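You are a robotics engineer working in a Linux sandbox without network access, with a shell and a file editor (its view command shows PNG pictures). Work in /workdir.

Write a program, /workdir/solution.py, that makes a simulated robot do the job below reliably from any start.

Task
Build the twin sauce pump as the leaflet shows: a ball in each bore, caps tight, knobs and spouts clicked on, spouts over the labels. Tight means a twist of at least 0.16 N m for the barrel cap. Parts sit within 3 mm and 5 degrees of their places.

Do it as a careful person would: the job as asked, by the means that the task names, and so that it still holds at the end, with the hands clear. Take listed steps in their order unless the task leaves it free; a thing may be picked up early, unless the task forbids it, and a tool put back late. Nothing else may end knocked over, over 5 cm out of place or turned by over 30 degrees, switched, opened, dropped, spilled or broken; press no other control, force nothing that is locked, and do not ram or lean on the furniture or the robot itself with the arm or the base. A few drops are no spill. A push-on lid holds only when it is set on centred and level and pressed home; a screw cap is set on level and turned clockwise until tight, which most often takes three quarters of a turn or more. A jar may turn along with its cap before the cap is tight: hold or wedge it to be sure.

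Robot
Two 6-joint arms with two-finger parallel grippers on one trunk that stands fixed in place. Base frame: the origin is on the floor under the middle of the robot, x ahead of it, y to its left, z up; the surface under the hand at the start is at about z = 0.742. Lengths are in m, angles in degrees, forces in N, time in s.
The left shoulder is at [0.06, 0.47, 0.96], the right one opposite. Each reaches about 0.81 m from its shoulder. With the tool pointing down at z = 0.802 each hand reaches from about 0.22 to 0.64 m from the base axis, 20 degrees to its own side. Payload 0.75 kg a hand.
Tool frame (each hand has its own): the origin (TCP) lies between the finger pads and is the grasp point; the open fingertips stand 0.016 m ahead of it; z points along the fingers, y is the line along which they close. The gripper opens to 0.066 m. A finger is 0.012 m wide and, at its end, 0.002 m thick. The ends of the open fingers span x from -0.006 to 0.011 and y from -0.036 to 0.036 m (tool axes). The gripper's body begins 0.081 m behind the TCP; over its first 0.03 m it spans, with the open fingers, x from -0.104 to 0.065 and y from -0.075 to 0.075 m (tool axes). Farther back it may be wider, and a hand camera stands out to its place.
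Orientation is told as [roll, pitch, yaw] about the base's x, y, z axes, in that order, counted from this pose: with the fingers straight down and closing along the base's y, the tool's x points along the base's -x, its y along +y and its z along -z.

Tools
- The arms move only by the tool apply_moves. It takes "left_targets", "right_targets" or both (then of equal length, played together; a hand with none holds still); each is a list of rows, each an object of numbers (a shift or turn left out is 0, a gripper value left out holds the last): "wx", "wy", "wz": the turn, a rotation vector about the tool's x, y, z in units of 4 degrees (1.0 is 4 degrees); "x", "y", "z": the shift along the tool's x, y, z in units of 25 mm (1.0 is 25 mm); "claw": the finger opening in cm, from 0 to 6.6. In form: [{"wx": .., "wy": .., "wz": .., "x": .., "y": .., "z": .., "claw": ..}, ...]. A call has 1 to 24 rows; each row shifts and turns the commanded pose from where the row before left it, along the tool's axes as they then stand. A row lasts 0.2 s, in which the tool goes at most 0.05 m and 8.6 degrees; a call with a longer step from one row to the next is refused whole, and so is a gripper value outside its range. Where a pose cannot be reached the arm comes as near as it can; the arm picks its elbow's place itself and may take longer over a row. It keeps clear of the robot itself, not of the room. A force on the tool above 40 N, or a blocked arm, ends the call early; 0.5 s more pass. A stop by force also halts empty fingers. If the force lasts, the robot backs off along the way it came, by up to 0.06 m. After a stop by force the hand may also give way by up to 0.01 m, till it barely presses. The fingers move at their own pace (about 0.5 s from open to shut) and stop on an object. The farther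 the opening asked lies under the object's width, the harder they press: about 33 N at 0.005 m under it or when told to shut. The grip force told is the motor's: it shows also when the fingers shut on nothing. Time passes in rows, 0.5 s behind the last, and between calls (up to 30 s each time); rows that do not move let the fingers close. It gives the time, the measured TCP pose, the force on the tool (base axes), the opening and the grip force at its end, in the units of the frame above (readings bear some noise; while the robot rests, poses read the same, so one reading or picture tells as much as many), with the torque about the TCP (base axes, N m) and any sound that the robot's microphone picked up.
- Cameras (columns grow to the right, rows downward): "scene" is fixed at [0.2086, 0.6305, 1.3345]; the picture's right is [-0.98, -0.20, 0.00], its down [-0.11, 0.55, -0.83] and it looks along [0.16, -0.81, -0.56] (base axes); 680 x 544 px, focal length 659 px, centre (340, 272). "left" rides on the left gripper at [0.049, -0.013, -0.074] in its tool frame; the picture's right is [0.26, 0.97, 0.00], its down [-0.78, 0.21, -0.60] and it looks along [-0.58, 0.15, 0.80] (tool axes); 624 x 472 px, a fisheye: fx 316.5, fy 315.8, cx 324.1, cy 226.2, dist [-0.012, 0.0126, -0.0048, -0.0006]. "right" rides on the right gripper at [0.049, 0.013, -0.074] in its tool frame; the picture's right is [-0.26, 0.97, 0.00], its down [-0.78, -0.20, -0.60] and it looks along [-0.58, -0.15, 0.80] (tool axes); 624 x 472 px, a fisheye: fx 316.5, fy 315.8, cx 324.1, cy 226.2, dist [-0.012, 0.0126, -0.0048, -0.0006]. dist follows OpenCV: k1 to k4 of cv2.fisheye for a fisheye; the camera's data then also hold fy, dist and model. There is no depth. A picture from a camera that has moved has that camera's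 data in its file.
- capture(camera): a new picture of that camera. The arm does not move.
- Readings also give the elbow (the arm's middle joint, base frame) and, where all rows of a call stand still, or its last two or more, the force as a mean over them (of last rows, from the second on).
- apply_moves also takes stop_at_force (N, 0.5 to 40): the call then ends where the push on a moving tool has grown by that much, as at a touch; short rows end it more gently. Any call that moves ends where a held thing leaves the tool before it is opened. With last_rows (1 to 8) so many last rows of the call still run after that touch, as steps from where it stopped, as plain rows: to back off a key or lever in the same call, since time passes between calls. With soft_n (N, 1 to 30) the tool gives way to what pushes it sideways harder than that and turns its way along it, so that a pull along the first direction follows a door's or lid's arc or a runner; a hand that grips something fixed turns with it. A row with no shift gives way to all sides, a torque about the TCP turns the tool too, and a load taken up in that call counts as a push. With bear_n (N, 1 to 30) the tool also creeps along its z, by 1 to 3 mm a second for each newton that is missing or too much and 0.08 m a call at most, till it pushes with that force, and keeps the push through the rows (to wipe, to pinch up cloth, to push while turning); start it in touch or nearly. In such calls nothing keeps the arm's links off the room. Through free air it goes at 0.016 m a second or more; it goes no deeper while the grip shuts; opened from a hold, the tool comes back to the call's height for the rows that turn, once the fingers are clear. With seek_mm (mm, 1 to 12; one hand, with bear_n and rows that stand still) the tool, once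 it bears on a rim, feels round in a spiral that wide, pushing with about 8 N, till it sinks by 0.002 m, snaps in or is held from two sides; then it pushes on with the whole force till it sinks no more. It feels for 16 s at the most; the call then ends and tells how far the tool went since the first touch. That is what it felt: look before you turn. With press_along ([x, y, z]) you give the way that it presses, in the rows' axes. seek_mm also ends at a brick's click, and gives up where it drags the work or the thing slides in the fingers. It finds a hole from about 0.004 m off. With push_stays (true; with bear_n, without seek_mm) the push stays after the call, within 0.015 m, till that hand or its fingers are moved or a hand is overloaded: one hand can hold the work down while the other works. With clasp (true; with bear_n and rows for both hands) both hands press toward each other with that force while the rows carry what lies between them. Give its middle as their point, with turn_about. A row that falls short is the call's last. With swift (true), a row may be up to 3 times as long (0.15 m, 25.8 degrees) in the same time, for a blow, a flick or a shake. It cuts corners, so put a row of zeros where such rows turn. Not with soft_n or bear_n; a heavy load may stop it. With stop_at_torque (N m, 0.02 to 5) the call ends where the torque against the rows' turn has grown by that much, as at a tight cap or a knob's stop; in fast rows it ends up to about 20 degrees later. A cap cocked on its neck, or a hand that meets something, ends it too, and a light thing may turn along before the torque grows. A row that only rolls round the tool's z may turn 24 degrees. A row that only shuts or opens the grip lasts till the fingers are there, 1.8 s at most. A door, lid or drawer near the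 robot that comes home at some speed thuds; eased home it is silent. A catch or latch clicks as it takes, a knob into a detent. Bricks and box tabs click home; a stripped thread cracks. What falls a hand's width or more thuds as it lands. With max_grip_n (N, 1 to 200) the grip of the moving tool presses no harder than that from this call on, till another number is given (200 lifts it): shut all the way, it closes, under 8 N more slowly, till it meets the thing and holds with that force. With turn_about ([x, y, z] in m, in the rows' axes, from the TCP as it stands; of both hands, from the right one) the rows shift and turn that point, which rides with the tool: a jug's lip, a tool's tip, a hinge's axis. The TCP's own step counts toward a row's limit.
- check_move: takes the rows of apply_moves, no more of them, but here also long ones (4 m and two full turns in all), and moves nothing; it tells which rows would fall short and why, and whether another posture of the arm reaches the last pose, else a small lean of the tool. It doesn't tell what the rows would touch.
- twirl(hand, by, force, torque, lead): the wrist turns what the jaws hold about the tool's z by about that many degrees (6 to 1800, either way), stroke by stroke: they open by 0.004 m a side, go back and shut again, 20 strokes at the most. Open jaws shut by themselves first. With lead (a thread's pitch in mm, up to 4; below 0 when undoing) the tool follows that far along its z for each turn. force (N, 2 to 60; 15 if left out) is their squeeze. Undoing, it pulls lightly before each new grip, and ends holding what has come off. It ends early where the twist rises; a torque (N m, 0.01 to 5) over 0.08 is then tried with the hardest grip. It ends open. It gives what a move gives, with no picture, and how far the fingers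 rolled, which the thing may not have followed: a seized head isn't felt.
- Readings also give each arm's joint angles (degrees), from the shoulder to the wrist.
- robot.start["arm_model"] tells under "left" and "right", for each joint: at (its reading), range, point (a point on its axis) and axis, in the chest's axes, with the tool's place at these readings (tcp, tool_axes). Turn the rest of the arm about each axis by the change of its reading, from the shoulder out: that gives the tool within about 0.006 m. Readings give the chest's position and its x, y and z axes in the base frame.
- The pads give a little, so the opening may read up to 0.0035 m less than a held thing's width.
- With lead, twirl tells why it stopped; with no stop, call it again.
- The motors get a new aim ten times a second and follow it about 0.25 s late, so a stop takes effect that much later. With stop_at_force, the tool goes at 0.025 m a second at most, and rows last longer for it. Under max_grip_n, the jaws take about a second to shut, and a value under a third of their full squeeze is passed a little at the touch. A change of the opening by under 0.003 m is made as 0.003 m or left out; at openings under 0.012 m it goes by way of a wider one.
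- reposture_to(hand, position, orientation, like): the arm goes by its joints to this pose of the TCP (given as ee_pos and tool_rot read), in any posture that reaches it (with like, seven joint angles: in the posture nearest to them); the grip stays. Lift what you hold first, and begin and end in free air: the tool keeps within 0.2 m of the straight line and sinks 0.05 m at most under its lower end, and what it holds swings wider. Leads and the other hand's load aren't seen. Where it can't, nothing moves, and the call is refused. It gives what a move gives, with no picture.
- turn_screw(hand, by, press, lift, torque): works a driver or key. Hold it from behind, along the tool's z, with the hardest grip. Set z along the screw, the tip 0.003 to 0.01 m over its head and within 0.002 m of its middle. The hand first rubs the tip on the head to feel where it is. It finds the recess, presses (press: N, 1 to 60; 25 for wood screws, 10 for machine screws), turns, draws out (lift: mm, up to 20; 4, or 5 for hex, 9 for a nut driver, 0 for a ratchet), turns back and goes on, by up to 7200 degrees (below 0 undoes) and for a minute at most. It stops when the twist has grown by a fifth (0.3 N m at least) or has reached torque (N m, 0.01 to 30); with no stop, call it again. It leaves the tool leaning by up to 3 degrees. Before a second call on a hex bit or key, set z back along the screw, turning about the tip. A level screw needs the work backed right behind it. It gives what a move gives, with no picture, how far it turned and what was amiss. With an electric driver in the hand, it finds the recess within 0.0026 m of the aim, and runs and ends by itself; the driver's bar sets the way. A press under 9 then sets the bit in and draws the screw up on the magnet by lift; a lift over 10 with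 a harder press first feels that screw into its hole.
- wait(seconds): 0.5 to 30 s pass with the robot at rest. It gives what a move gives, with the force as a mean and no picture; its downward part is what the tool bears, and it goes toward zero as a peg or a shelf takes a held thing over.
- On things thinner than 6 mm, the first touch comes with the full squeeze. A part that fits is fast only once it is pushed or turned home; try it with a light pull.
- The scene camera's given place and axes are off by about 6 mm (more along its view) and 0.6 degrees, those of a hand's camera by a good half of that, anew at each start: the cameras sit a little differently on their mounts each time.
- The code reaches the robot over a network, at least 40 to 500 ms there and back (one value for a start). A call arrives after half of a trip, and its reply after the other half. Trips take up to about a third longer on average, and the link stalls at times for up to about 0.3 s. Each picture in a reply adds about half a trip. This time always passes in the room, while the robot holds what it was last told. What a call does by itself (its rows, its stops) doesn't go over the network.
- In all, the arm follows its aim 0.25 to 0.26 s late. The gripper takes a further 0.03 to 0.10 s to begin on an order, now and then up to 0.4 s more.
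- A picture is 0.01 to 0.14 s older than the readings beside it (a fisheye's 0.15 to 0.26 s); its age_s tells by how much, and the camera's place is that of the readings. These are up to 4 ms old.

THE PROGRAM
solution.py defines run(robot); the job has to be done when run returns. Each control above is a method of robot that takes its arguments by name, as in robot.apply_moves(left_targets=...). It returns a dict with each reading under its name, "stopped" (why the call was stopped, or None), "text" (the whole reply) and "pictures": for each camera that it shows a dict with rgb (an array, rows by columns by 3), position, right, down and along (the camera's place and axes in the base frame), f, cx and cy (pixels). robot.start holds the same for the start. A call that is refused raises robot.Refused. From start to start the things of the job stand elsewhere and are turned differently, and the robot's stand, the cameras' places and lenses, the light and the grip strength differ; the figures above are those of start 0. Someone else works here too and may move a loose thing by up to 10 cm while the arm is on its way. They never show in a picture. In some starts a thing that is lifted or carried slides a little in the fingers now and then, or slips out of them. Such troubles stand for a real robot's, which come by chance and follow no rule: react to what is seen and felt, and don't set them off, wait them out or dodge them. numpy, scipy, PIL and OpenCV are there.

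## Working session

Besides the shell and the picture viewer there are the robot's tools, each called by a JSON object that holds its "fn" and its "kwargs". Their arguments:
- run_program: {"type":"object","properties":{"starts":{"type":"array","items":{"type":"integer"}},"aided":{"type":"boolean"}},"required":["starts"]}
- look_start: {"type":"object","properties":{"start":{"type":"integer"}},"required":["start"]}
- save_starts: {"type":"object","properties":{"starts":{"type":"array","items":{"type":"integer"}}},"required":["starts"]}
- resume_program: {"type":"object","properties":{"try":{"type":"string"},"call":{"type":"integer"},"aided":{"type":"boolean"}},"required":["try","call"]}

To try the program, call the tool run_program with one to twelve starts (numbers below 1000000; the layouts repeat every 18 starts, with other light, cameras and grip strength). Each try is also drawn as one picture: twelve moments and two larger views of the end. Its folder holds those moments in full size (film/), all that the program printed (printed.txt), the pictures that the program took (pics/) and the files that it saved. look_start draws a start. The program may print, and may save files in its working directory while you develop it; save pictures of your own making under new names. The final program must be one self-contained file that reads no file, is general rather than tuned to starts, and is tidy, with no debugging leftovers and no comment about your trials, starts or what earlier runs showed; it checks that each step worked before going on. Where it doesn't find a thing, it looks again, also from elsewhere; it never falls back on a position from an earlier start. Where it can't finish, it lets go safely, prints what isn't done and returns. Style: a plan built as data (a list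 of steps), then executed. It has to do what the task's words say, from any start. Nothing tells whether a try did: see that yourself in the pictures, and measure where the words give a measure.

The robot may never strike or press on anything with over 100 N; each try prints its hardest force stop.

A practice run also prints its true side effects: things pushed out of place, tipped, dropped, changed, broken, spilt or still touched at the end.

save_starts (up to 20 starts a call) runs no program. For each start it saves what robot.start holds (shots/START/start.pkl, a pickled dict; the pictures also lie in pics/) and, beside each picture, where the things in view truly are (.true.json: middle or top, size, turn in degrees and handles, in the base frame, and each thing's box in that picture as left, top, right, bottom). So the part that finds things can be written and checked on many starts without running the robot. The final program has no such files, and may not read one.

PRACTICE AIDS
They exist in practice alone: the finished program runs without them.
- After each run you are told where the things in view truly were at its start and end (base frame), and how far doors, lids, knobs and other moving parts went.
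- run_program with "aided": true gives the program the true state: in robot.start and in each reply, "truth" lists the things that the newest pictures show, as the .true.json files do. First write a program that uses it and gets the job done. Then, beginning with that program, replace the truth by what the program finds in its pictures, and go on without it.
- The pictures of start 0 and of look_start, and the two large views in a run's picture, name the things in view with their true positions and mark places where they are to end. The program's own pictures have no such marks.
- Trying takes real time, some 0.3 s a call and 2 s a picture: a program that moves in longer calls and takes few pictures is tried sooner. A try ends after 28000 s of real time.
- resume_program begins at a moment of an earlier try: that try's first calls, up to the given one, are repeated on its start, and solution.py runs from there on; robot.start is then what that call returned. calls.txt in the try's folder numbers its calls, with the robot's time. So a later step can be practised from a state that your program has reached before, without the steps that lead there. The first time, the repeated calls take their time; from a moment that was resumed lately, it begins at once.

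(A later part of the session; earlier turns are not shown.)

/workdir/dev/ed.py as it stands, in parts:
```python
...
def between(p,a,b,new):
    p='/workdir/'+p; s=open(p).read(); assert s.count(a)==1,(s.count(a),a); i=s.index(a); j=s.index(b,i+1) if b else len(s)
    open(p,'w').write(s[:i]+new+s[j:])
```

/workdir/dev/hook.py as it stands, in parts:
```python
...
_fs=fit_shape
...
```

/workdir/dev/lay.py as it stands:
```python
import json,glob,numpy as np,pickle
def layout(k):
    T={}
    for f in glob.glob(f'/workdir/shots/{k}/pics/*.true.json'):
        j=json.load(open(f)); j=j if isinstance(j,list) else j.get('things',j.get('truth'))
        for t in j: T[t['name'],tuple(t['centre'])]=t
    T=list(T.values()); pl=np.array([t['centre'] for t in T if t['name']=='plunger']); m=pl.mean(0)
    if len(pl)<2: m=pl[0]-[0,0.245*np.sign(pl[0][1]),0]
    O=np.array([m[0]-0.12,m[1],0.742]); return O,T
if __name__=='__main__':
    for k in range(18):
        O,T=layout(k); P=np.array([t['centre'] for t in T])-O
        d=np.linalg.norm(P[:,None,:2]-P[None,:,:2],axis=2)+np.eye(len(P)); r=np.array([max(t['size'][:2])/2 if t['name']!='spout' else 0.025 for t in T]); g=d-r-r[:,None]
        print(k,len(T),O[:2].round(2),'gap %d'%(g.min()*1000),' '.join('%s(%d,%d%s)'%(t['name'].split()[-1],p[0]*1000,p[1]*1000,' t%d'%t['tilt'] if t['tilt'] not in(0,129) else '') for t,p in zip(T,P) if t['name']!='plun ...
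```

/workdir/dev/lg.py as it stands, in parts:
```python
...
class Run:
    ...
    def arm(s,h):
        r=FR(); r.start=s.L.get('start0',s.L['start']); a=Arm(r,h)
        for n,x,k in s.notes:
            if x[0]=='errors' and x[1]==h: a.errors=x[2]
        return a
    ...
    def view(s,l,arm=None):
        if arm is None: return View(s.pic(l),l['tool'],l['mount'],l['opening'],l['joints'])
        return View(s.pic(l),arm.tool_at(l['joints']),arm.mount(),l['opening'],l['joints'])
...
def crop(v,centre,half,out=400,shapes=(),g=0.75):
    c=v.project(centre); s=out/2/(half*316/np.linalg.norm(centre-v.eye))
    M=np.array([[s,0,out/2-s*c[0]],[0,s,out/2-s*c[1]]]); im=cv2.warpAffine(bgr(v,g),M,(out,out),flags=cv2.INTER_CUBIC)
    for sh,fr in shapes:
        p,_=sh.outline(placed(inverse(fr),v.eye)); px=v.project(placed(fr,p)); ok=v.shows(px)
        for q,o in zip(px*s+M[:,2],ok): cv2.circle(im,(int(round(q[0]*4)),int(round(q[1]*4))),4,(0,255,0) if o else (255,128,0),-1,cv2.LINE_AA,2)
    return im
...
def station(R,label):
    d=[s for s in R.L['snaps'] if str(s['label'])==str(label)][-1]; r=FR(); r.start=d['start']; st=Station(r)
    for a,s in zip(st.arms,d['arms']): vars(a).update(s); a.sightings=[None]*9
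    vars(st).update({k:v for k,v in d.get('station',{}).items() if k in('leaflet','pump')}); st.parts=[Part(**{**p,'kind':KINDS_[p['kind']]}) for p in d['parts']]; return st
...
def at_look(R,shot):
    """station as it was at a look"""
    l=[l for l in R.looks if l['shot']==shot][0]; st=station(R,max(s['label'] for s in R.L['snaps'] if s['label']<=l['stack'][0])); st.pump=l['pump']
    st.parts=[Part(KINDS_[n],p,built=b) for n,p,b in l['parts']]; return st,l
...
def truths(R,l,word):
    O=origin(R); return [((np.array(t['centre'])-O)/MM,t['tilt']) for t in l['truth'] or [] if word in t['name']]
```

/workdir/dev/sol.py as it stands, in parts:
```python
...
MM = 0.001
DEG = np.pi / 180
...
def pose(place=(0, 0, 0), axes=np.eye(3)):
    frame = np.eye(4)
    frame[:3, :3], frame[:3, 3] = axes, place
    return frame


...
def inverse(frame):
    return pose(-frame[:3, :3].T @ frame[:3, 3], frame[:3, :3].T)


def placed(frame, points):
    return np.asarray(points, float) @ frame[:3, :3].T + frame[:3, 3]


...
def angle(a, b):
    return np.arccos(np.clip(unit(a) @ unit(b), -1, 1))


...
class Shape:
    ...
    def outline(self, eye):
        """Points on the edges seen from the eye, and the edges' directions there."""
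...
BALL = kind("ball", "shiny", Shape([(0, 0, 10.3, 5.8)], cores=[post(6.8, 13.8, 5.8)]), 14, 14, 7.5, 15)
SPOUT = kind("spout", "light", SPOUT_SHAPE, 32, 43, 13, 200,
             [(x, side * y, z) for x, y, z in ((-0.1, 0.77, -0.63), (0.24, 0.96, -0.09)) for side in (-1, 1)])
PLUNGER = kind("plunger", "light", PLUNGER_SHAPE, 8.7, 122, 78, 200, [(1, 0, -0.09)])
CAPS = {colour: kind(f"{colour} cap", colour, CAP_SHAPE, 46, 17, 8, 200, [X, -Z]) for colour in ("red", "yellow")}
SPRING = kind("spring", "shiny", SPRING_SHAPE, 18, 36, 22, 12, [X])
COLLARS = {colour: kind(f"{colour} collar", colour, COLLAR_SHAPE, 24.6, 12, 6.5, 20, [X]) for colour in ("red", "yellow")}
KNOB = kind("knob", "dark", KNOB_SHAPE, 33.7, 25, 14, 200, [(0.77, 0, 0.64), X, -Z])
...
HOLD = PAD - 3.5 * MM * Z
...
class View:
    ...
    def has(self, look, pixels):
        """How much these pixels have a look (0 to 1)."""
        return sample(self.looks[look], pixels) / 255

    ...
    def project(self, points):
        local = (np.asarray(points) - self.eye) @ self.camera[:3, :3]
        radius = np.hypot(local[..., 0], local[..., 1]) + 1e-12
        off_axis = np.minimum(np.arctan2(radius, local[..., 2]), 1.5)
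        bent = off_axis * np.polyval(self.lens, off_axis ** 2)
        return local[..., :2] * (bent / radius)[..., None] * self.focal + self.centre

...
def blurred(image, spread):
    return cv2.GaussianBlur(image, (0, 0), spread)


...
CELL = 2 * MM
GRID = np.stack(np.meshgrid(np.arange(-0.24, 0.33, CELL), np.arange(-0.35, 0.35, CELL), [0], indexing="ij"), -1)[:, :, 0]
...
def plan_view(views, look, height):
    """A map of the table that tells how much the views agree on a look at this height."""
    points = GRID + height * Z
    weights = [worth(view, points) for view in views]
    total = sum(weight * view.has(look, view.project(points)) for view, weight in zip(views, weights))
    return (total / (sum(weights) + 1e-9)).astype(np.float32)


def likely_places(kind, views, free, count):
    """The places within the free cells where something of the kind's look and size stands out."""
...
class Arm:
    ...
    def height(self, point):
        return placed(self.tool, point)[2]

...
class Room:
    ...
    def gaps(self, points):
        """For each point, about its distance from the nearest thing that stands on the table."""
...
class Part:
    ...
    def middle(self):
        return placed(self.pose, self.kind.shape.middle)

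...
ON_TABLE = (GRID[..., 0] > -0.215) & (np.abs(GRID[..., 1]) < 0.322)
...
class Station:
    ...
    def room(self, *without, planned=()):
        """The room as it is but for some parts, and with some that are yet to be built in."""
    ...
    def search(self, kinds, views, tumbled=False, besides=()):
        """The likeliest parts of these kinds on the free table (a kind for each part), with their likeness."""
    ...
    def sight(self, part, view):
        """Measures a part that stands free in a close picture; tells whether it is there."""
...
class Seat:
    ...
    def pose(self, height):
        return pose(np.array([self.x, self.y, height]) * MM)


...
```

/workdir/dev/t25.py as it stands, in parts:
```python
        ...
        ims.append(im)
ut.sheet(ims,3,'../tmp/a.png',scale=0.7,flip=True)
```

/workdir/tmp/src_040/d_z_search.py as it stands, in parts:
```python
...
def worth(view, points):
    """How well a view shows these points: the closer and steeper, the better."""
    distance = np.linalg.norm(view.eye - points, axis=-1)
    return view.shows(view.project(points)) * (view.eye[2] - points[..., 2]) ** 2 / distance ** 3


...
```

```bash
cd /workdir/dev && cat > b3.py <<'EOF'
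# every logged seek: does search put the true part first?  python3 b3.py runs...
from lg import *
import sys,sol
def seeks(R):
    groups=[]; cur=None
    for l in R.looks:
        if l['stack'][-2:]==('seek','peer'):
            if cur is None: cur=[]; groups.append(cur)
            cur.append(l)
        else: cur=None
    return groups
def is_close(st,l,v):
    part=st.parts[-1]; aim=placed(l['tool'],[0,0,0.1])
    return not part.built and np.linalg.norm(v.project(part.middle)-v.project(aim))<25 and np.linalg.norm(part.middle-v.eye)<0.22
ALL=[BALL]*4+[SPOUT,PLUNGER,SPRING,KNOB]*2+[*CAPS.values(),*COLLARS.values()]
def cases(runs):
    for d in sorted(sum([glob.glob('/workdir/runs/%s*/log.pkl'%r) for r in runs],[])):
        name=d.split('/')[-2]; R=Run(name+'/')
        for g in seeks(R):
            if not g[0]['truth']: continue
            st,_=at_look(R,g[0]['shot']); missing=list(ALL)
            for p in st.parts:
                if p.kind in missing: missing.remove(p.kind)
            if not missing: continue
            views=[]
            for l in g:
                s2,_=at_look(R,l['shot']); v=R.view(l)
                if len(s2.parts)==len(st.parts): views.append(v)
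            for kind in dict.fromkeys(missing):
                word=kind.name.split()[-1]; T={}
                for l in g:
                    for p,t in truths(R,l,word):
                        if all(np.linalg.norm((p-q.middle/MM)[:2])>10 or abs(p[2]-q.middle[2]/MM)>25 for q in st.parts if word in q.kind.name): T[tuple(np.round(p/5))]=(p,t)
                yield name,g[0]['shot'],st,kind,views,list(T.values()),'recover' in g[0]['stack']
if __name__=='__main__':
  for name,shot,st,kind,views,T,tumbled in cases(sys.argv[1:]):
    res=[]
    for n in (4,9,14):
        if n>len(views) and n>4: break
        t=time.time(); f=st.search([kind],views[:n],tumbled)
        if f: m,p=f[0]; e=min([np.linalg.norm((q-p.middle/MM)[:2]) for q,_ in T],default=999); res.append('%d: %.2f e%.0f t%.0f'%(n,m,e,p.tilt/DEG))
        else: res.append('%d: none'%n)
    print(name,shot,kind.name,'T' if tumbled else '-',[(np.round(p).astype(int).tolist(),round(t)) for p,t in T][:2],' | '.join(res),flush=True)
EOF
(python3 b3.py 042_start20 > ../tmp/b3a.txt 2>&1 &) ; time python3 b3.py 042_start21 042_start113 039 > ../tmp/b3b.txt 2>&1; sleep 20; cat ../tmp/b3a.txt ../tmp/b3b.txt | cut -c1-170
```

```text
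042_start200 58 spout T [([-81, 264, 12], 129)] 4: 0.81 e1 t129
042_start200 79 red cap - [([264, 274, 8], 0)] 4: 0.98 e1 t0
042_start200 110 spring T [([131, -57, 18], 0)] 4: 0.86 e1 t0
042_start205 33 ball T [([-52, 122, 7], 0)] 4: 0.90 e2 t0
042_start205 40 ball T [([-54, 122, 7], 14)] 4: 0.90 e0 t0
042_start205 50 ball T [([25, 50, 19], 29), ([133, 58, 7], 2)] 4: 0.91 e1 t0
042_start205 57 ball T [([25, 50, 19], 29), ([131, 56, 7], 3)] 4: 0.91 e0 t0
042_start205 76 spout T [([-139, 232, 12], 129)] 4: 0.75 e1 t129
042_start205 83 spout T [([-137, 200, 12], 129)] 4: 0.79 e1 t129
042_start205 102 spout T [([-93, -209, 21], 0)] 4: 0.77 e1 t0
042_start205 108 spout - [([-171, -153, 21], 0)] 4: 0.64 e1 t0
042_start205 120 plunger T [([165, 274, 24], 113), ([-109, -73, 12], 0)] 4: 0.31 e22 t95 | 9: 0.28 e15 t95 | 14: 0.35 e186 t95
042_start207 33 ball T [([-132, 294, 7], 15)] 4: 0.65 e2 t0
042_start207 40 ball T [([-130, 294, 7], 16)] 4: 0.66 e0 t0
042_start207 56 ball T [([25, 50, 19], 85), ([-21, 50, 19], 43)] 4: 0.90 e0 t0
042_start207 68 spout T [([-139, 239, 12], 99)] 4: 0.64 e1 t95
042_start207 83 spout T [([-124, -141, 12], 129)] 4: 0.72 e4 t129
042_start207 90 spout T [([-128, -149, 12], 99)] 4: 0.65 e0 t95
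042_start207 130 yellow cap T [([-86, 267, 23], 90)] 4: 0.92 e0 t90
042_start207 165 spring T [([141, -58, 9], 90)] 4: 0.88 e2 t90
042_start207 173 spring - [([141, -1, 9], 90)] 4: 0.35 e10 t0 | 9: 0.46 e269 t0 | 14: 0.44 e10 t0
042_start207 191 spring - [([141, -1, 9], 90)] 4: 0.41 e21 t0 | 9: 0.39 e265 t0 | 14: 0.41 e11 t0
039_start18 69 red cap - [([138, -57, 8], 0)] 4: 1.01 e1 t0
039_start20 56 spout - [([-28, 145, 21], 0)] 4: 0.79 e1 t0
039_start20 94 spring - [([103, 1, 18], 0)] 4: 0.88 e1 t0
039_start34 70 red cap - [([-181, -38, 8], 0)] 4: 1.00 e2 t0
042_start210 45 ball T [([58, -134, 7], 8), ([25, 50, 19], 61)] 4: 0.88 e0 t0
042_start210 55 spout T [([-110, 149, 12], 91)] 4: 0.67 e2 t95
042_start210 74 spout T [([-166, -80, 12], 129)] 4: 0.72 e1 t129
042_start210 81 spout T [([-164, -82, 12], 129)] 4: 0.77 e1 t129
042_start210 125 spring T [([-11, -129, 18], 0)] 4: 0.84 e2 t0
042_start210 152 knob T [([26, -305, 12], 8)] 4: 0.84 e1 t180
042_start214 42 ball T [([25, 50, 19], 119), ([116, -95, 7], 0)] 4: 0.90 e1 t0
042_start214 53 spout T [([-23, 114, 12], 99)] 4: 0.58 e2 t95
042_start214 70 spout T [([-154, -202, 21], 0)] 4: 0.68 e2 t0
042_start214 111 spring T [([-143, -286, 18], 0)] 4: 0.72 e1 t0
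042_start214 123 red collar T [([-135, 270, 6], 0)] 4: 0.86 e2 t0
042_start214 138 knob T [([-92, 83, 12], 0)] 4: 0.57 e258 t50
042_start214 144 knob - [([-92, 83, 12], 0)] 4: 0.71 e1 t0
042_start216 42 ball T [([25, 50, 19], 61), ([25, -50, 19], 131)] 4: 0.89 e1 t0
042_start216 59 spout T [([-129, -88, 12], 129)] 4: 0.70 e2 t129
042_start216 93 yellow cap T [([-35, -258, 8], 0)] 4: 1.02 e1 t180
042_start216 108 spring T [([-52, 204, 18], 0)] 4: 0.84 e0 t0
042_start216 115 spring T [([-51, 204, 18], 0)] 4: 0.82 e1 t0
042_start216 138 knob T [([-111, -48, 12], 0), ([-39, -141, 12], 0)] 4: 0.65 e263 t50
042_start216 144 knob - [([-111, -48, 12], 0), ([-39, -141, 12], 0)] 4: 0.71 e3 t0
042_start216 154 knob - [([-111, -48, 12], 0)] 4: 0.45 e330 t0 | 9: 0.44 e243 t0
real	0m42.572s
user	0m41.897s
sys	0m0.292s
```

```bash
cd /workdir/dev && cat > b4.py <<'EOF'
from b3 import *
C=[c for c in cases(['042_start214','042_start216','042_start210']) if c[3] is KNOB]
pickle.dump([(n,s,[(v.picture,v.tool,inverse(v.tool)@v.camera,v.opening) for v in vs],T) for n,s,st,k,vs,T,t in C],open('../tmp/knobs.pkl','wb'))
rows=[]
for name,shot,st,kind,views,T,tumbled in C:
    if shot not in(138,154,152): continue
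    views=views[:4]; room=st.room(); free=ON_TABLE&(np.array([room.gaps(r) for r in GRID])>4*MM)
    ev=plan_view(views,'dark',17*MM); im=np.repeat((255*ev*(0.4+0.6*free))[::-1,::-1,None],3,2).astype(np.uint8).copy()
    P=likely_places(kind,views,free,8)
    for i,p in enumerate(P): cv2.putText(im,str(i),(int((GRID[0,-1,1]-p[1])/CELL),int((GRID[-1,0,0]-p[0])/CELL)),0,0.45,(0,0,255),1)
    for p,_ in T: cv2.circle(im,(int((GRID[0,-1,1]-p[1]*MM)/CELL),int((GRID[-1,0,0]-p[0]*MM)/CELL)),9,(0,255,0),1)
    c=T[0][0]*MM; cr=[crop(v,c,0.045,142) for v in views]
    rows.append(np.hstack([im[:284],np.vstack([np.hstack(cr[:2]),np.hstack(cr[2:])])]))
cv2.imwrite('../tmp/a.png',np.vstack([np.hstack(rows[:2]),np.hstack(rows[2:4])]))
EOF
python3 b4.py
```

```text
(no output)
```

View /workdir/tmp/a.png

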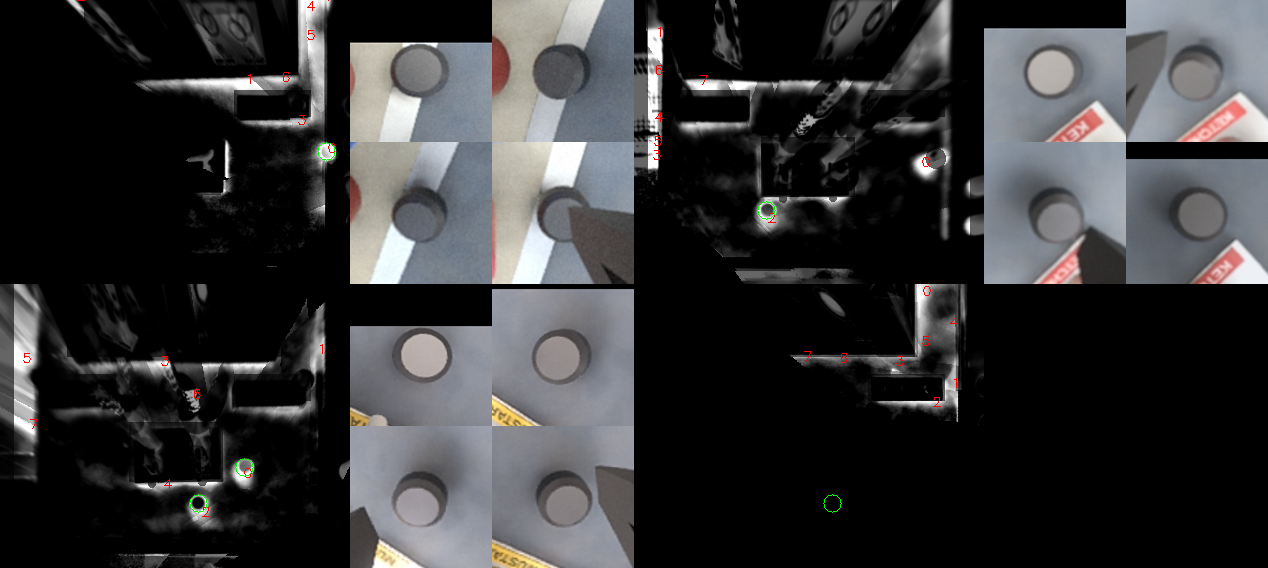

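```bash
cd /workdir/dev && python3 - <<'EOF'
from ed import *
between('src/d_z_search.py','def plan_view','def likeness','''def plan_view(views, look, height):
    """A map of the table that tells how much the views agree on a look at this height. Distant ones count less."""
    points = GRID + height * Z
    weights = [worth(view, points) for view in views]
    total = sum(weight * view.has(look, view.project(points)) for view, weight in zip(views, weights))
    return (total / np.maximum(sum(weights), 1 / 0.25)).astype(np.float32)


def likely_places(kind, views, free, count):
    """The places within the free cells where something of the kind's look and size stands out."""
    radius = int(kind.width / 2 / CELL) + 1
    distance = np.hypot(*np.mgrid[-radius - 4:radius + 5, -radius - 4:radius + 5])
    inner, outer = distance < radius, (distance > radius + 1) & (distance < radius + 4.5)
    evidence = plan_view(views, kind.look, 21 * MM if kind is KNOB else min(0.7 * kind.height, 17 * MM))
    if kind is KNOB:        # where its flat top mirrors the lamp, only a ring is dark
        evidence = cv2.morphologyEx(evidence, cv2.MORPH_CLOSE, np.uint8(inner))
    evidence -= np.maximum(np.median(evidence, 0, keepdims=True), np.median(evidence, 1, keepdims=True))
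    evidence = np.maximum(evidence, 0) * free
    merit = blurred(cv2.filter2D(evidence, -1, inner / inner.sum() - outer / outer.sum()), 1) * free
    peaks = (merit == cv2.dilate(merit, np.uint8(distance < radius + 3))) & (merit > 0.02)
    return GRID[peaks][np.argsort(-merit[peaks])[:count]]


''')
EOF
cd .. && python3 build.py hook.py drop.py && cd dev && cat > b5.py <<'EOF'
# survey on logged runs: rank of the true places among the candidates, and result of search
from lg import *
import sys,sol
ALL=[BALL]*4+[SPOUT,SPRING,KNOB]*2+[*CAPS.values(),*COLLARS.values()]
for d in sorted(sum([glob.glob('/workdir/runs/%s*/log.pkl'%r) for r in sys.argv[1:]],[])):
    name=d.split('/')[-2]; R=Run(name+'/')
    if R.L['first'] or not R.L['snaps']: continue
    old=station(R,1); A={h:R.arm(h) for h in('left','right')}
    L=[l for l in R.looks if l['tag']=='cal' and 'find_pump' not in l['stack']]; views=[R.view(l,A[l['hand']]) for l in L]
    st=station(R,1); st.parts=[p for p in st.parts if p.kind is PLUNGER]; out=[]; bad=[]
    for looks in (("red", "yellow"), ("dark", "light"), ("shiny",)):
        if looks[0]=='dark':
            room=st.room(); free=ON_TABLE&(np.array([room.gaps(r) for r in GRID])>4*MM); P=likely_places(KNOB,views,free,8)
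            for q in old.parts:
                if q.kind is KNOB: e=np.linalg.norm((P-q.middle)[:,:2],axis=1); out.append('k%d:%.0f'%(e.argmin(),e.min()/MM))
        F=st.search([k for k in ALL if k.look in looks],views); st.parts+=[p for _,p in F]
        for m,p in F:
            e=min(np.linalg.norm((p.middle-q.middle)[:2]) for q in old.parts if q.kind is p.kind)/MM
            if e>4: bad.append((p.kind.name,round(m,2),round(e)))
            if p.kind is KNOB: out.append('%.2f'%m)
    print(name,len(st.parts),' '.join(out),bad,flush=True)
EOF
(python3 b5.py 039 042 > ../tmp/b5.txt 2>&1 &) ; python3 b4.py; python3 b3.py 042_start21 2>&1 | cut -c1-170 | grep -v "spout\|ball"; sleep 100; cat ../tmp/b5.txt
```

```text
042_start210 125 spring T [([-11, -129, 18], 0)] 4: 0.84 e2 t0
042_start210 152 knob T [([26, -305, 12], 8)] 4: 0.84 e1 t180
042_start214 111 spring T [([-143, -286, 18], 0)] 4: 0.72 e1 t0
042_start214 123 red collar T [([-135, 270, 6], 0)] 4: 0.86 e2 t0
042_start214 138 knob T [([-92, 83, 12], 0)] 4: 0.69 e1 t0
042_start214 144 knob - [([-92, 83, 12], 0)] 4: 0.70 e3 t0
042_start216 93 yellow cap T [([-35, -258, 8], 0)] 4: 1.02 e1 t180
042_start216 108 spring T [([-52, 204, 18], 0)] 4: 0.84 e0 t0
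042_start216 115 spring T [([-51, 204, 18], 0)] 4: 0.82 e1 t0
042_start216 138 knob T [([-111, -48, 12], 0), ([-39, -141, 12], 0)] 4: 0.77 e1 t0
042_start216 144 knob - [([-111, -48, 12], 0), ([-39, -141, 12], 0)] 4: 0.80 e1 t0
042_start216 154 knob - [([-111, -48, 12], 0)] 4: 0.42 e330 t0 | 9: 0.55 e7 t0
039_start18 16 k1:2 k0:1 0.78 0.73 []
039_start19 16 k0:4 k1:2 0.80 0.74 []
039_start20 16 k1:2 k0:3 0.78 0.76 []
039_start21 16 k1:4 k0:2 0.75 0.74 []
039_start22 16 k0:3 k1:4 0.77 0.67 []
039_start23 16 k1:2 k0:2 0.78 0.78 []
```

View /workdir/tmp/a.png

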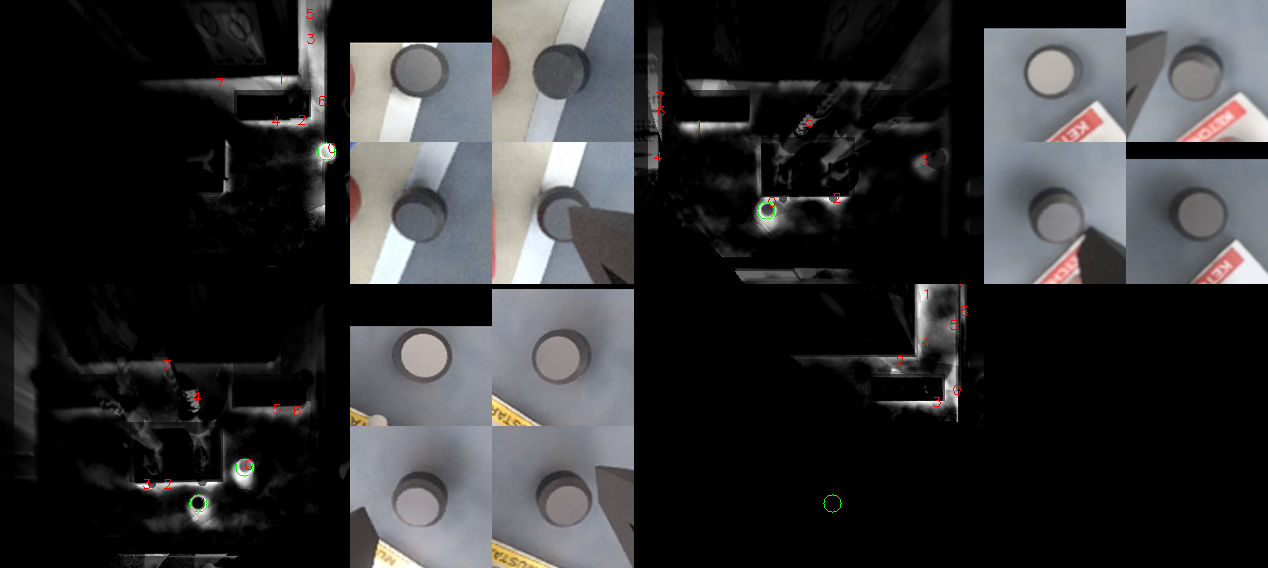

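```bash
cd /workdir/dev && cat ../tmp/b5.txt | tail -12; cat > b6.py <<'EOF'
# close looks judged as tumbled: best share for each way of lying
from lg import *
import sys,sol
F=[]; _fs=sol.fit_shape
def fs(shape,g,views,*a,**k):
    f=_fs(shape,g,views,*a,**k); F.append((f,f.match*min(1,f.count/(0.5*len(shape.outline(placed(inverse(f.pose),views[0].eye))[0]))))); return f
sol.fit_shape=fs
words=sys.argv[1].split(',')
for d in sorted(sum([glob.glob('/workdir/runs/%s*/log.pkl'%r) for r in sys.argv[2:]],[])):
    name=d.split('/')[-2]; R=Run(name+'/')
    for l in R.looks:
        if not l['truth'] or not (l['stack'][-1]=='take' or l['stack'][-2:]==('seek','peer')): continue
        st,_=at_look(R,l['shot']); v=R.view(l)
        aim=placed(l['tool'],[0,0,0.1]) if l['stack'][-1]=='peer' else placed(l['tool'],HOLD)
        loose=[p for p in st.parts if not p.built]
        if not loose: continue
        if l['stack'][-1]=='peer':
            part=st.parts[-1]
            if part.built or np.linalg.norm(v.project(part.middle)-v.project(aim))>25 or np.linalg.norm(part.middle-v.eye)>0.22: continue
        else: part=min(loose,key=lambda p:np.linalg.norm((p.place-aim)[:2]))
        word=part.kind.name.split()[-1]
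        if word not in words: continue
        part.tumbled=True; F.clear(); ok=st.sight(part,v); best={}
        for f,s in F:
            c=int(round(angle(f.pose[:3,2],Z)/DEG/45))*45; best[c]=max(best.get(c,0),s)
        p,tilt=min(truths(R,l,word),key=lambda t:np.linalg.norm((t[0]-part.middle/MM)[:2]),default=(np.full(3,999.),0))
        print(name[4:],l['shot'],l['stack'][-1],word,'ok' if ok else 'NO','tilt %.0f/%.0f e%.0f'%(part.tilt/DEG,tilt,np.linalg.norm((p-part.middle/MM)[:2])),' '.join('%d:%.2f'%x for x in sorted(best.items())),flush=True)
EOF
(python3 b6.py cap,knob,collar 042_start21 > ../tmp/b6a.txt 2>&1 &); python3 b6.py cap,knob,collar 042_start20 042_start113 039_start18 039_start19 > ../tmp/b6b.txt; sleep 5; cat ../tmp/b6a.txt ../tmp/b6b.txt
```

```text
039_start18 16 k1:2 k0:1 0.78 0.73 []
039_start19 16 k0:4 k1:2 0.80 0.74 []
039_start20 16 k1:2 k0:3 0.78 0.76 []
039_start21 16 k1:4 k0:2 0.75 0.74 []
039_start22 16 k0:3 k1:4 0.77 0.67 []
039_start23 16 k1:2 k0:2 0.78 0.78 []
039_start26 16 k0:4 k1:4 0.70 0.64 []
start210 101 take cap ok tilt 0/0 e0 0:0.80 90:0.17 180:0.67
start210 109 take cap ok tilt 0/0 e0 0:0.83 90:0.23 180:0.51
start210 138 take collar ok tilt 0/0 e0 0:0.80 90:0.33
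start210 142 take collar ok tilt 0/9 e1 0:0.87 90:0.49
start210 146 take knob ok tilt 0/0 e1 0:0.90 45:0.44 180:0.77
start210 150 take knob ok tilt 169/9 e2 0:0.54 45:0.39 90:0.39 180:0.55
start210 156 peer knob ok tilt 9/8 e1 0:0.86 45:0.55 180:0.71
start210 157 take knob ok tilt 0/8 e1 0:0.89 45:0.47 180:0.85
start210 158 take knob ok tilt 0/8 e1 0:0.91 45:0.51 90:0.31 180:0.86
start214 87 take cap ok tilt 0/0 e0 0:0.81 90:0.25 180:0.56
start214 95 take cap ok tilt 0/0 e0 0:0.86 90:0.30 180:0.55
start214 121 take collar ok tilt 0/0 e1 0:0.82 90:0.32
start214 127 peer collar ok tilt 0/0 e1 0:0.79 90:0.35
start214 128 take collar ok tilt 0/0 e1 0:0.74 90:0.41
start214 132 take collar ok tilt 0/0 e1 0:0.79 90:0.42
start214 136 take knob ok tilt 0/0 e1 0:0.90 45:0.50 180:0.60
start214 142 peer knob ok tilt 96/0 e253 45:0.27 90:0.55
start214 143 take knob NO tilt 96/0 e253 45:0.40 90:0.23
start214 148 peer knob ok tilt 0/0 e0 0:0.82 45:0.46 180:0.73
start214 149 take knob ok tilt 0/0 e0 0:0.91 45:0.43 180:0.61
start214 153 take knob ok tilt 0/0 e1 0:0.92 45:0.53 180:0.90
start216 79 take cap ok tilt 0/0 e1 0:0.92 90:0.18 180:0.46
start216 91 take cap ok tilt 0/0 e0 0:0.86 90:0.25 180:0.57
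start216 97 peer cap ok tilt 0/0 e0 0:0.84 90:0.25 180:0.74
start216 98 take cap ok tilt 0/0 e0 0:0.87 90:0.26 180:0.61
start216 128 take collar ok tilt 0/0 e0 0:0.78 90:0.46
start216 132 take collar ok tilt 0/0 e1 0:0.76 90:0.32
start216 136 take knob ok tilt 0/0 e1 0:0.95 45:0.52 180:0.66
start216 142 peer knob ok tilt 85/0 e288 45:0.12 90:0.58 180:0.15
start216 143 take knob NO tilt 0/0 e63 0:0.00 45:0.17 90:0.19
start216 148 peer knob ok tilt 0/0 e0 0:0.89 45:0.46 180:0.75
start216 149 take knob ok tilt 0/0 e0 0:0.94 45:0.54 180:0.91
start216 153 take knob NO tilt 85/0 e393 0:0.05 45:0.12 90:0.09 180:0.17
start216 158 peer knob NO tilt 90/0 e281 45:0.26 90:0.39
start216 159 peer knob NO tilt 90/0 e318 0:0.17 45:0.33 90:0.45 180:0.22
start216 160 peer knob NO tilt 90/0 e256 90:0.22
start18 66 take cap ok tilt 0/0 e1 0:0.88 90:0.24 180:0.44
start18 68 take cap NO tilt 0/0 e99 0:0.06
start18 73 peer cap ok tilt 0/0 e1 0:0.80 90:0.31 180:0.65
start18 74 take cap ok tilt 0/0 e1 0:0.82 90:0.27 180:0.62
start18 86 take cap ok tilt 0/0 e0 0:0.78 90:0.27 180:0.75
start18 102 take collar ok tilt 0/0 e0 0:0.84 90:0.47
start18 106 take collar ok tilt 0/0 e1 0:0.76 90:0.33
start18 110 take knob ok tilt 0/0 e0 0:0.82 45:0.54 180:0.66
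start18 114 take knob ok tilt 0/0 e1 0:0.83 45:0.45 180:0.71
start19 67 take cap ok tilt 0/0 e0 0:0.71 90:0.22 180:0.64
start19 75 take cap ok tilt 0/0 e0 0:0.75 90:0.29 180:0.64
start19 91 take collar ok tilt 0/0 e2 0:0.87 90:0.49
start19 95 take collar ok tilt 0/0 e0 0:0.77 90:0.38
start19 99 take knob ok tilt 0/0 e1 0:0.95 45:0.54 180:0.67
start19 103 take knob ok tilt 0/0 e0 0:0.93 45:0.48 180:0.86
start113 57 take collar ok tilt 0/0 e1 0:0.87 90:0.57
start113 67 take cap ok tilt 0/0 e1 0:0.92 90:0.35 180:0.45
start113 81 take cap ok tilt 0/0 e1 0:0.81 90:0.25 180:0.59
start113 107 take collar ok tilt 0/0 e1 0:0.89 90:0.48
start113 111 take collar ok tilt 0/0 e1 0:0.84 90:0.47
start113 115 take knob ok tilt 0/0 e1 0:0.80 45:0.48 180:0.66
start113 119 take knob ok tilt 0/0 e1 0:0.86 45:0.42 180:0.56
start200 78 take cap NO tilt 0/0 e63 0:0.00 90:0.18
start200 83 peer cap ok tilt 0/0 e1 0:0.96 90:0.31 180:0.54
start200 84 take cap ok tilt 0/0 e0 0:0.82 90:0.35 180:0.53
start200 92 take cap ok tilt 174/0 e0 0:0.70 90:0.30 180:0.84
start200 119 take collar ok tilt 0/0 e0 0:0.86 90:0.44
start200 123 take collar ok tilt 0/0 e0 0:0.88 90:0.41
start200 127 take knob ok tilt 0/0 e1 0:0.96 45:0.53 90:0.44 180:0.63
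start200 131 take knob ok tilt 0/0 e1 0:0.95 45:0.52 180:0.67
start207 110 take cap ok tilt 0/0 e1 0:0.93 90:0.30 180:0.52
start207 118 take cap ok tilt 0/0 e0 0:0.83 90:0.40 180:0.60
start207 127 take cap ok tilt 90/90 e0 0:0.21 90:0.89 180:0.26
start207 128 take cap ok tilt 90/90 e0 0:0.21 90:0.88 180:0.29
start207 134 peer cap ok tilt 90/90 e1 0:0.19 90:0.92 180:0.22
start207 135 take cap ok tilt 90/90 e1 0:0.20 90:0.91 180:0.20
start207 145 take cap ok tilt 89/90 e1 0:0.32 90:0.78 180:0.20
start207 146 take cap ok tilt 89/90 e1 0:0.26 90:0.81 180:0.34
start207 148 take cap ok tilt 91/90 e0 0:0.21 90:0.78 180:0.31
start207 149 take cap ok tilt 91/90 e0 0:0.25 90:0.77 180:0.33
start207 151 take cap ok tilt 0/0 e1 0:0.72 90:0.18 180:0.71
```

```bash
cd /workdir/dev && cat ../tmp/b5.txt | tail -n +8; (python3 b6.py spout,plunger 042_start21 > ../tmp/b6a.txt 2>&1 &); python3 b6.py spout,plunger 042_start20 > ../tmp/b6b.txt; sleep 5; cat ../tmp/b6a.txt ../tmp/b6b.txt | grep -v "take.*ok tilt 0/0 e[012] "
```

```text
039_start28 16 k1:12 k0:2 0.75 0.69 []
039_start29 16 k0:2 k1:5 0.70 0.69 []
start210 53 take spout ok tilt 130/129 e0 0:0.44 90:0.49 135:0.80
start210 59 peer spout ok tilt 91/91 e1 0:0.43 90:0.88 135:0.34
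start210 60 take spout ok tilt 91/91 e1 0:0.37 90:0.92 135:0.36
start210 62 take spout ok tilt 92/91 e1 90:0.89 135:0.33
start210 69 take spout ok tilt 129/129 e0 0:0.33 90:0.36 135:0.79
start210 78 peer spout ok tilt 129/129 e1 0:0.40 135:0.79
start210 79 take spout ok tilt 130/129 e1 0:0.33 90:0.59 135:0.95
start210 85 peer spout ok tilt 129/129 e1 0:0.50 90:0.40 135:0.76
start210 86 take spout ok tilt 131/129 e1 0:0.35 90:0.32 135:0.87
start214 50 take spout ok tilt 99/100 e1 0:0.44 90:0.76 135:0.29
start214 51 take spout ok tilt 99/100 e1 0:0.44 90:0.70 135:0.33
start214 57 peer spout ok tilt 99/99 e1 0:0.39 90:0.78 135:0.23
start214 58 take spout ok tilt 99/99 e1 0:0.38 90:0.91 135:0.26
start214 65 take spout ok tilt 131/129 e1 0:0.26 90:0.43 135:0.69
start214 74 peer spout ok tilt 0/0 e0 0:0.86 135:0.19
start216 50 take spout ok tilt 128/129 e1 90:0.48 135:0.90
start216 57 take spout ok tilt 129/129 e1 0:0.35 90:0.63 135:0.72
start216 63 peer spout ok tilt 129/129 e1 0:0.37 90:0.47 135:0.85
start216 64 take spout ok tilt 129/129 e1 0:0.38 90:0.39 135:0.94
start200 43 take spout ok tilt 130/129 e0 0:0.50 90:0.52 135:0.80
start200 45 take spout ok tilt 131/129 e1 0:0.31 90:0.30 135:0.84
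start200 52 take spout ok tilt 131/129 e1 0:0.29 90:0.38 135:0.83
start200 53 take spout ok tilt 130/129 e0 0:0.29 90:0.47 135:0.85
start200 62 peer spout ok tilt 129/129 e0 0:0.38 90:0.45 135:0.85
start200 63 take spout ok tilt 130/129 e0 90:0.33 135:0.70
start205 71 take spout ok tilt 90/90 e2 0:0.40 90:0.77 135:0.37
start205 72 take spout ok tilt 90/90 e2 90:0.73 135:0.33
start205 74 take spout ok tilt 90/91 e1 0:0.43 90:0.90 135:0.32
start205 80 peer spout ok tilt 129/129 e1 0:0.37 90:0.43 135:0.84
start205 81 take spout ok tilt 130/129 e0 90:0.37 135:0.89
start205 87 peer spout ok tilt 129/129 e0 0:0.48 90:0.44 135:0.81
start205 88 take spout ok tilt 129/129 e0 0:0.51 135:0.75
start205 95 take spout ok tilt 129/129 e1 0:0.49 90:0.49 135:0.78
start205 97 take spout ok tilt 129/129 e0 0:0.29 90:0.39 135:0.94
start205 106 peer spout ok tilt 0/0 e1 0:0.90 135:0.30
start205 107 take spout NO tilt 0/0 e95 0:0.04 90:0.11 135:0.12
start205 112 peer spout ok tilt 0/0 e1 0:0.83 90:0.20 135:0.28
start205 134 peer plunger NO tilt 95/0 e186 0:0.25 90:0.32
start205 139 take plunger NO tilt 89/0 e187 90:0.33
start205 141 take plunger NO tilt 87/0 e186 90:0.36
start205 143 take plunger NO tilt 87/0 e185 90:0.36
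start205 145 take plunger NO tilt 85/0 e185 90:0.38
start205 146 take plunger NO tilt 91/0 e170 90:0.39
start205 147 take plunger NO tilt 100/0 e167 0:0.12 90:0.36
start205 148 take plunger NO tilt 95/0 e161 0:0.07 90:0.39
start205 150 take plunger NO tilt 94/0 e161 0:0.09 90:0.39
start205 151 take plunger NO tilt 97/0 e149 90:0.39
start205 152 take plunger NO tilt 97/0 e167 0:0.16 90:0.35
start205 153 take plunger NO tilt 95/0 e155 0:0.07 90:0.38
start205 154 take plunger NO tilt 102/0 e151 0:0.12 90:0.39
start205 155 take plunger NO tilt 92/0 e170 90:0.42
start205 156 take plunger NO tilt 95/0 e166 90:0.37
start205 157 take plunger NO tilt 94/0 e158 90:0.36
start205 159 take plunger NO tilt 94/0 e159 0:0.11 90:0.39
start207 64 take spout ok tilt 129/129 e1 0:0.40 135:0.82
start207 66 take spout ok tilt 129/129 e1 0:0.33 90:0.29 135:0.68
start207 72 peer spout ok tilt 98/99 e0 0:0.38 90:0.71 135:0.35
start207 73 take spout ok tilt 98/99 e1 0:0.34 90:0.87 135:0.33
start207 81 take spout ok tilt 131/129 e2 0:0.27 90:0.38 135:0.83
start207 87 peer spout ok tilt 129/129 e1 0:0.41 90:0.28 135:0.85
start207 88 take spout ok tilt 131/129 e1 0:0.23 90:0.41 135:0.78
start207 94 peer spout ok tilt 98/99 e1 0:0.44 90:0.72 135:0.39
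start207 95 take spout ok tilt 98/99 e0 0:0.34 90:0.87 135:0.39
```

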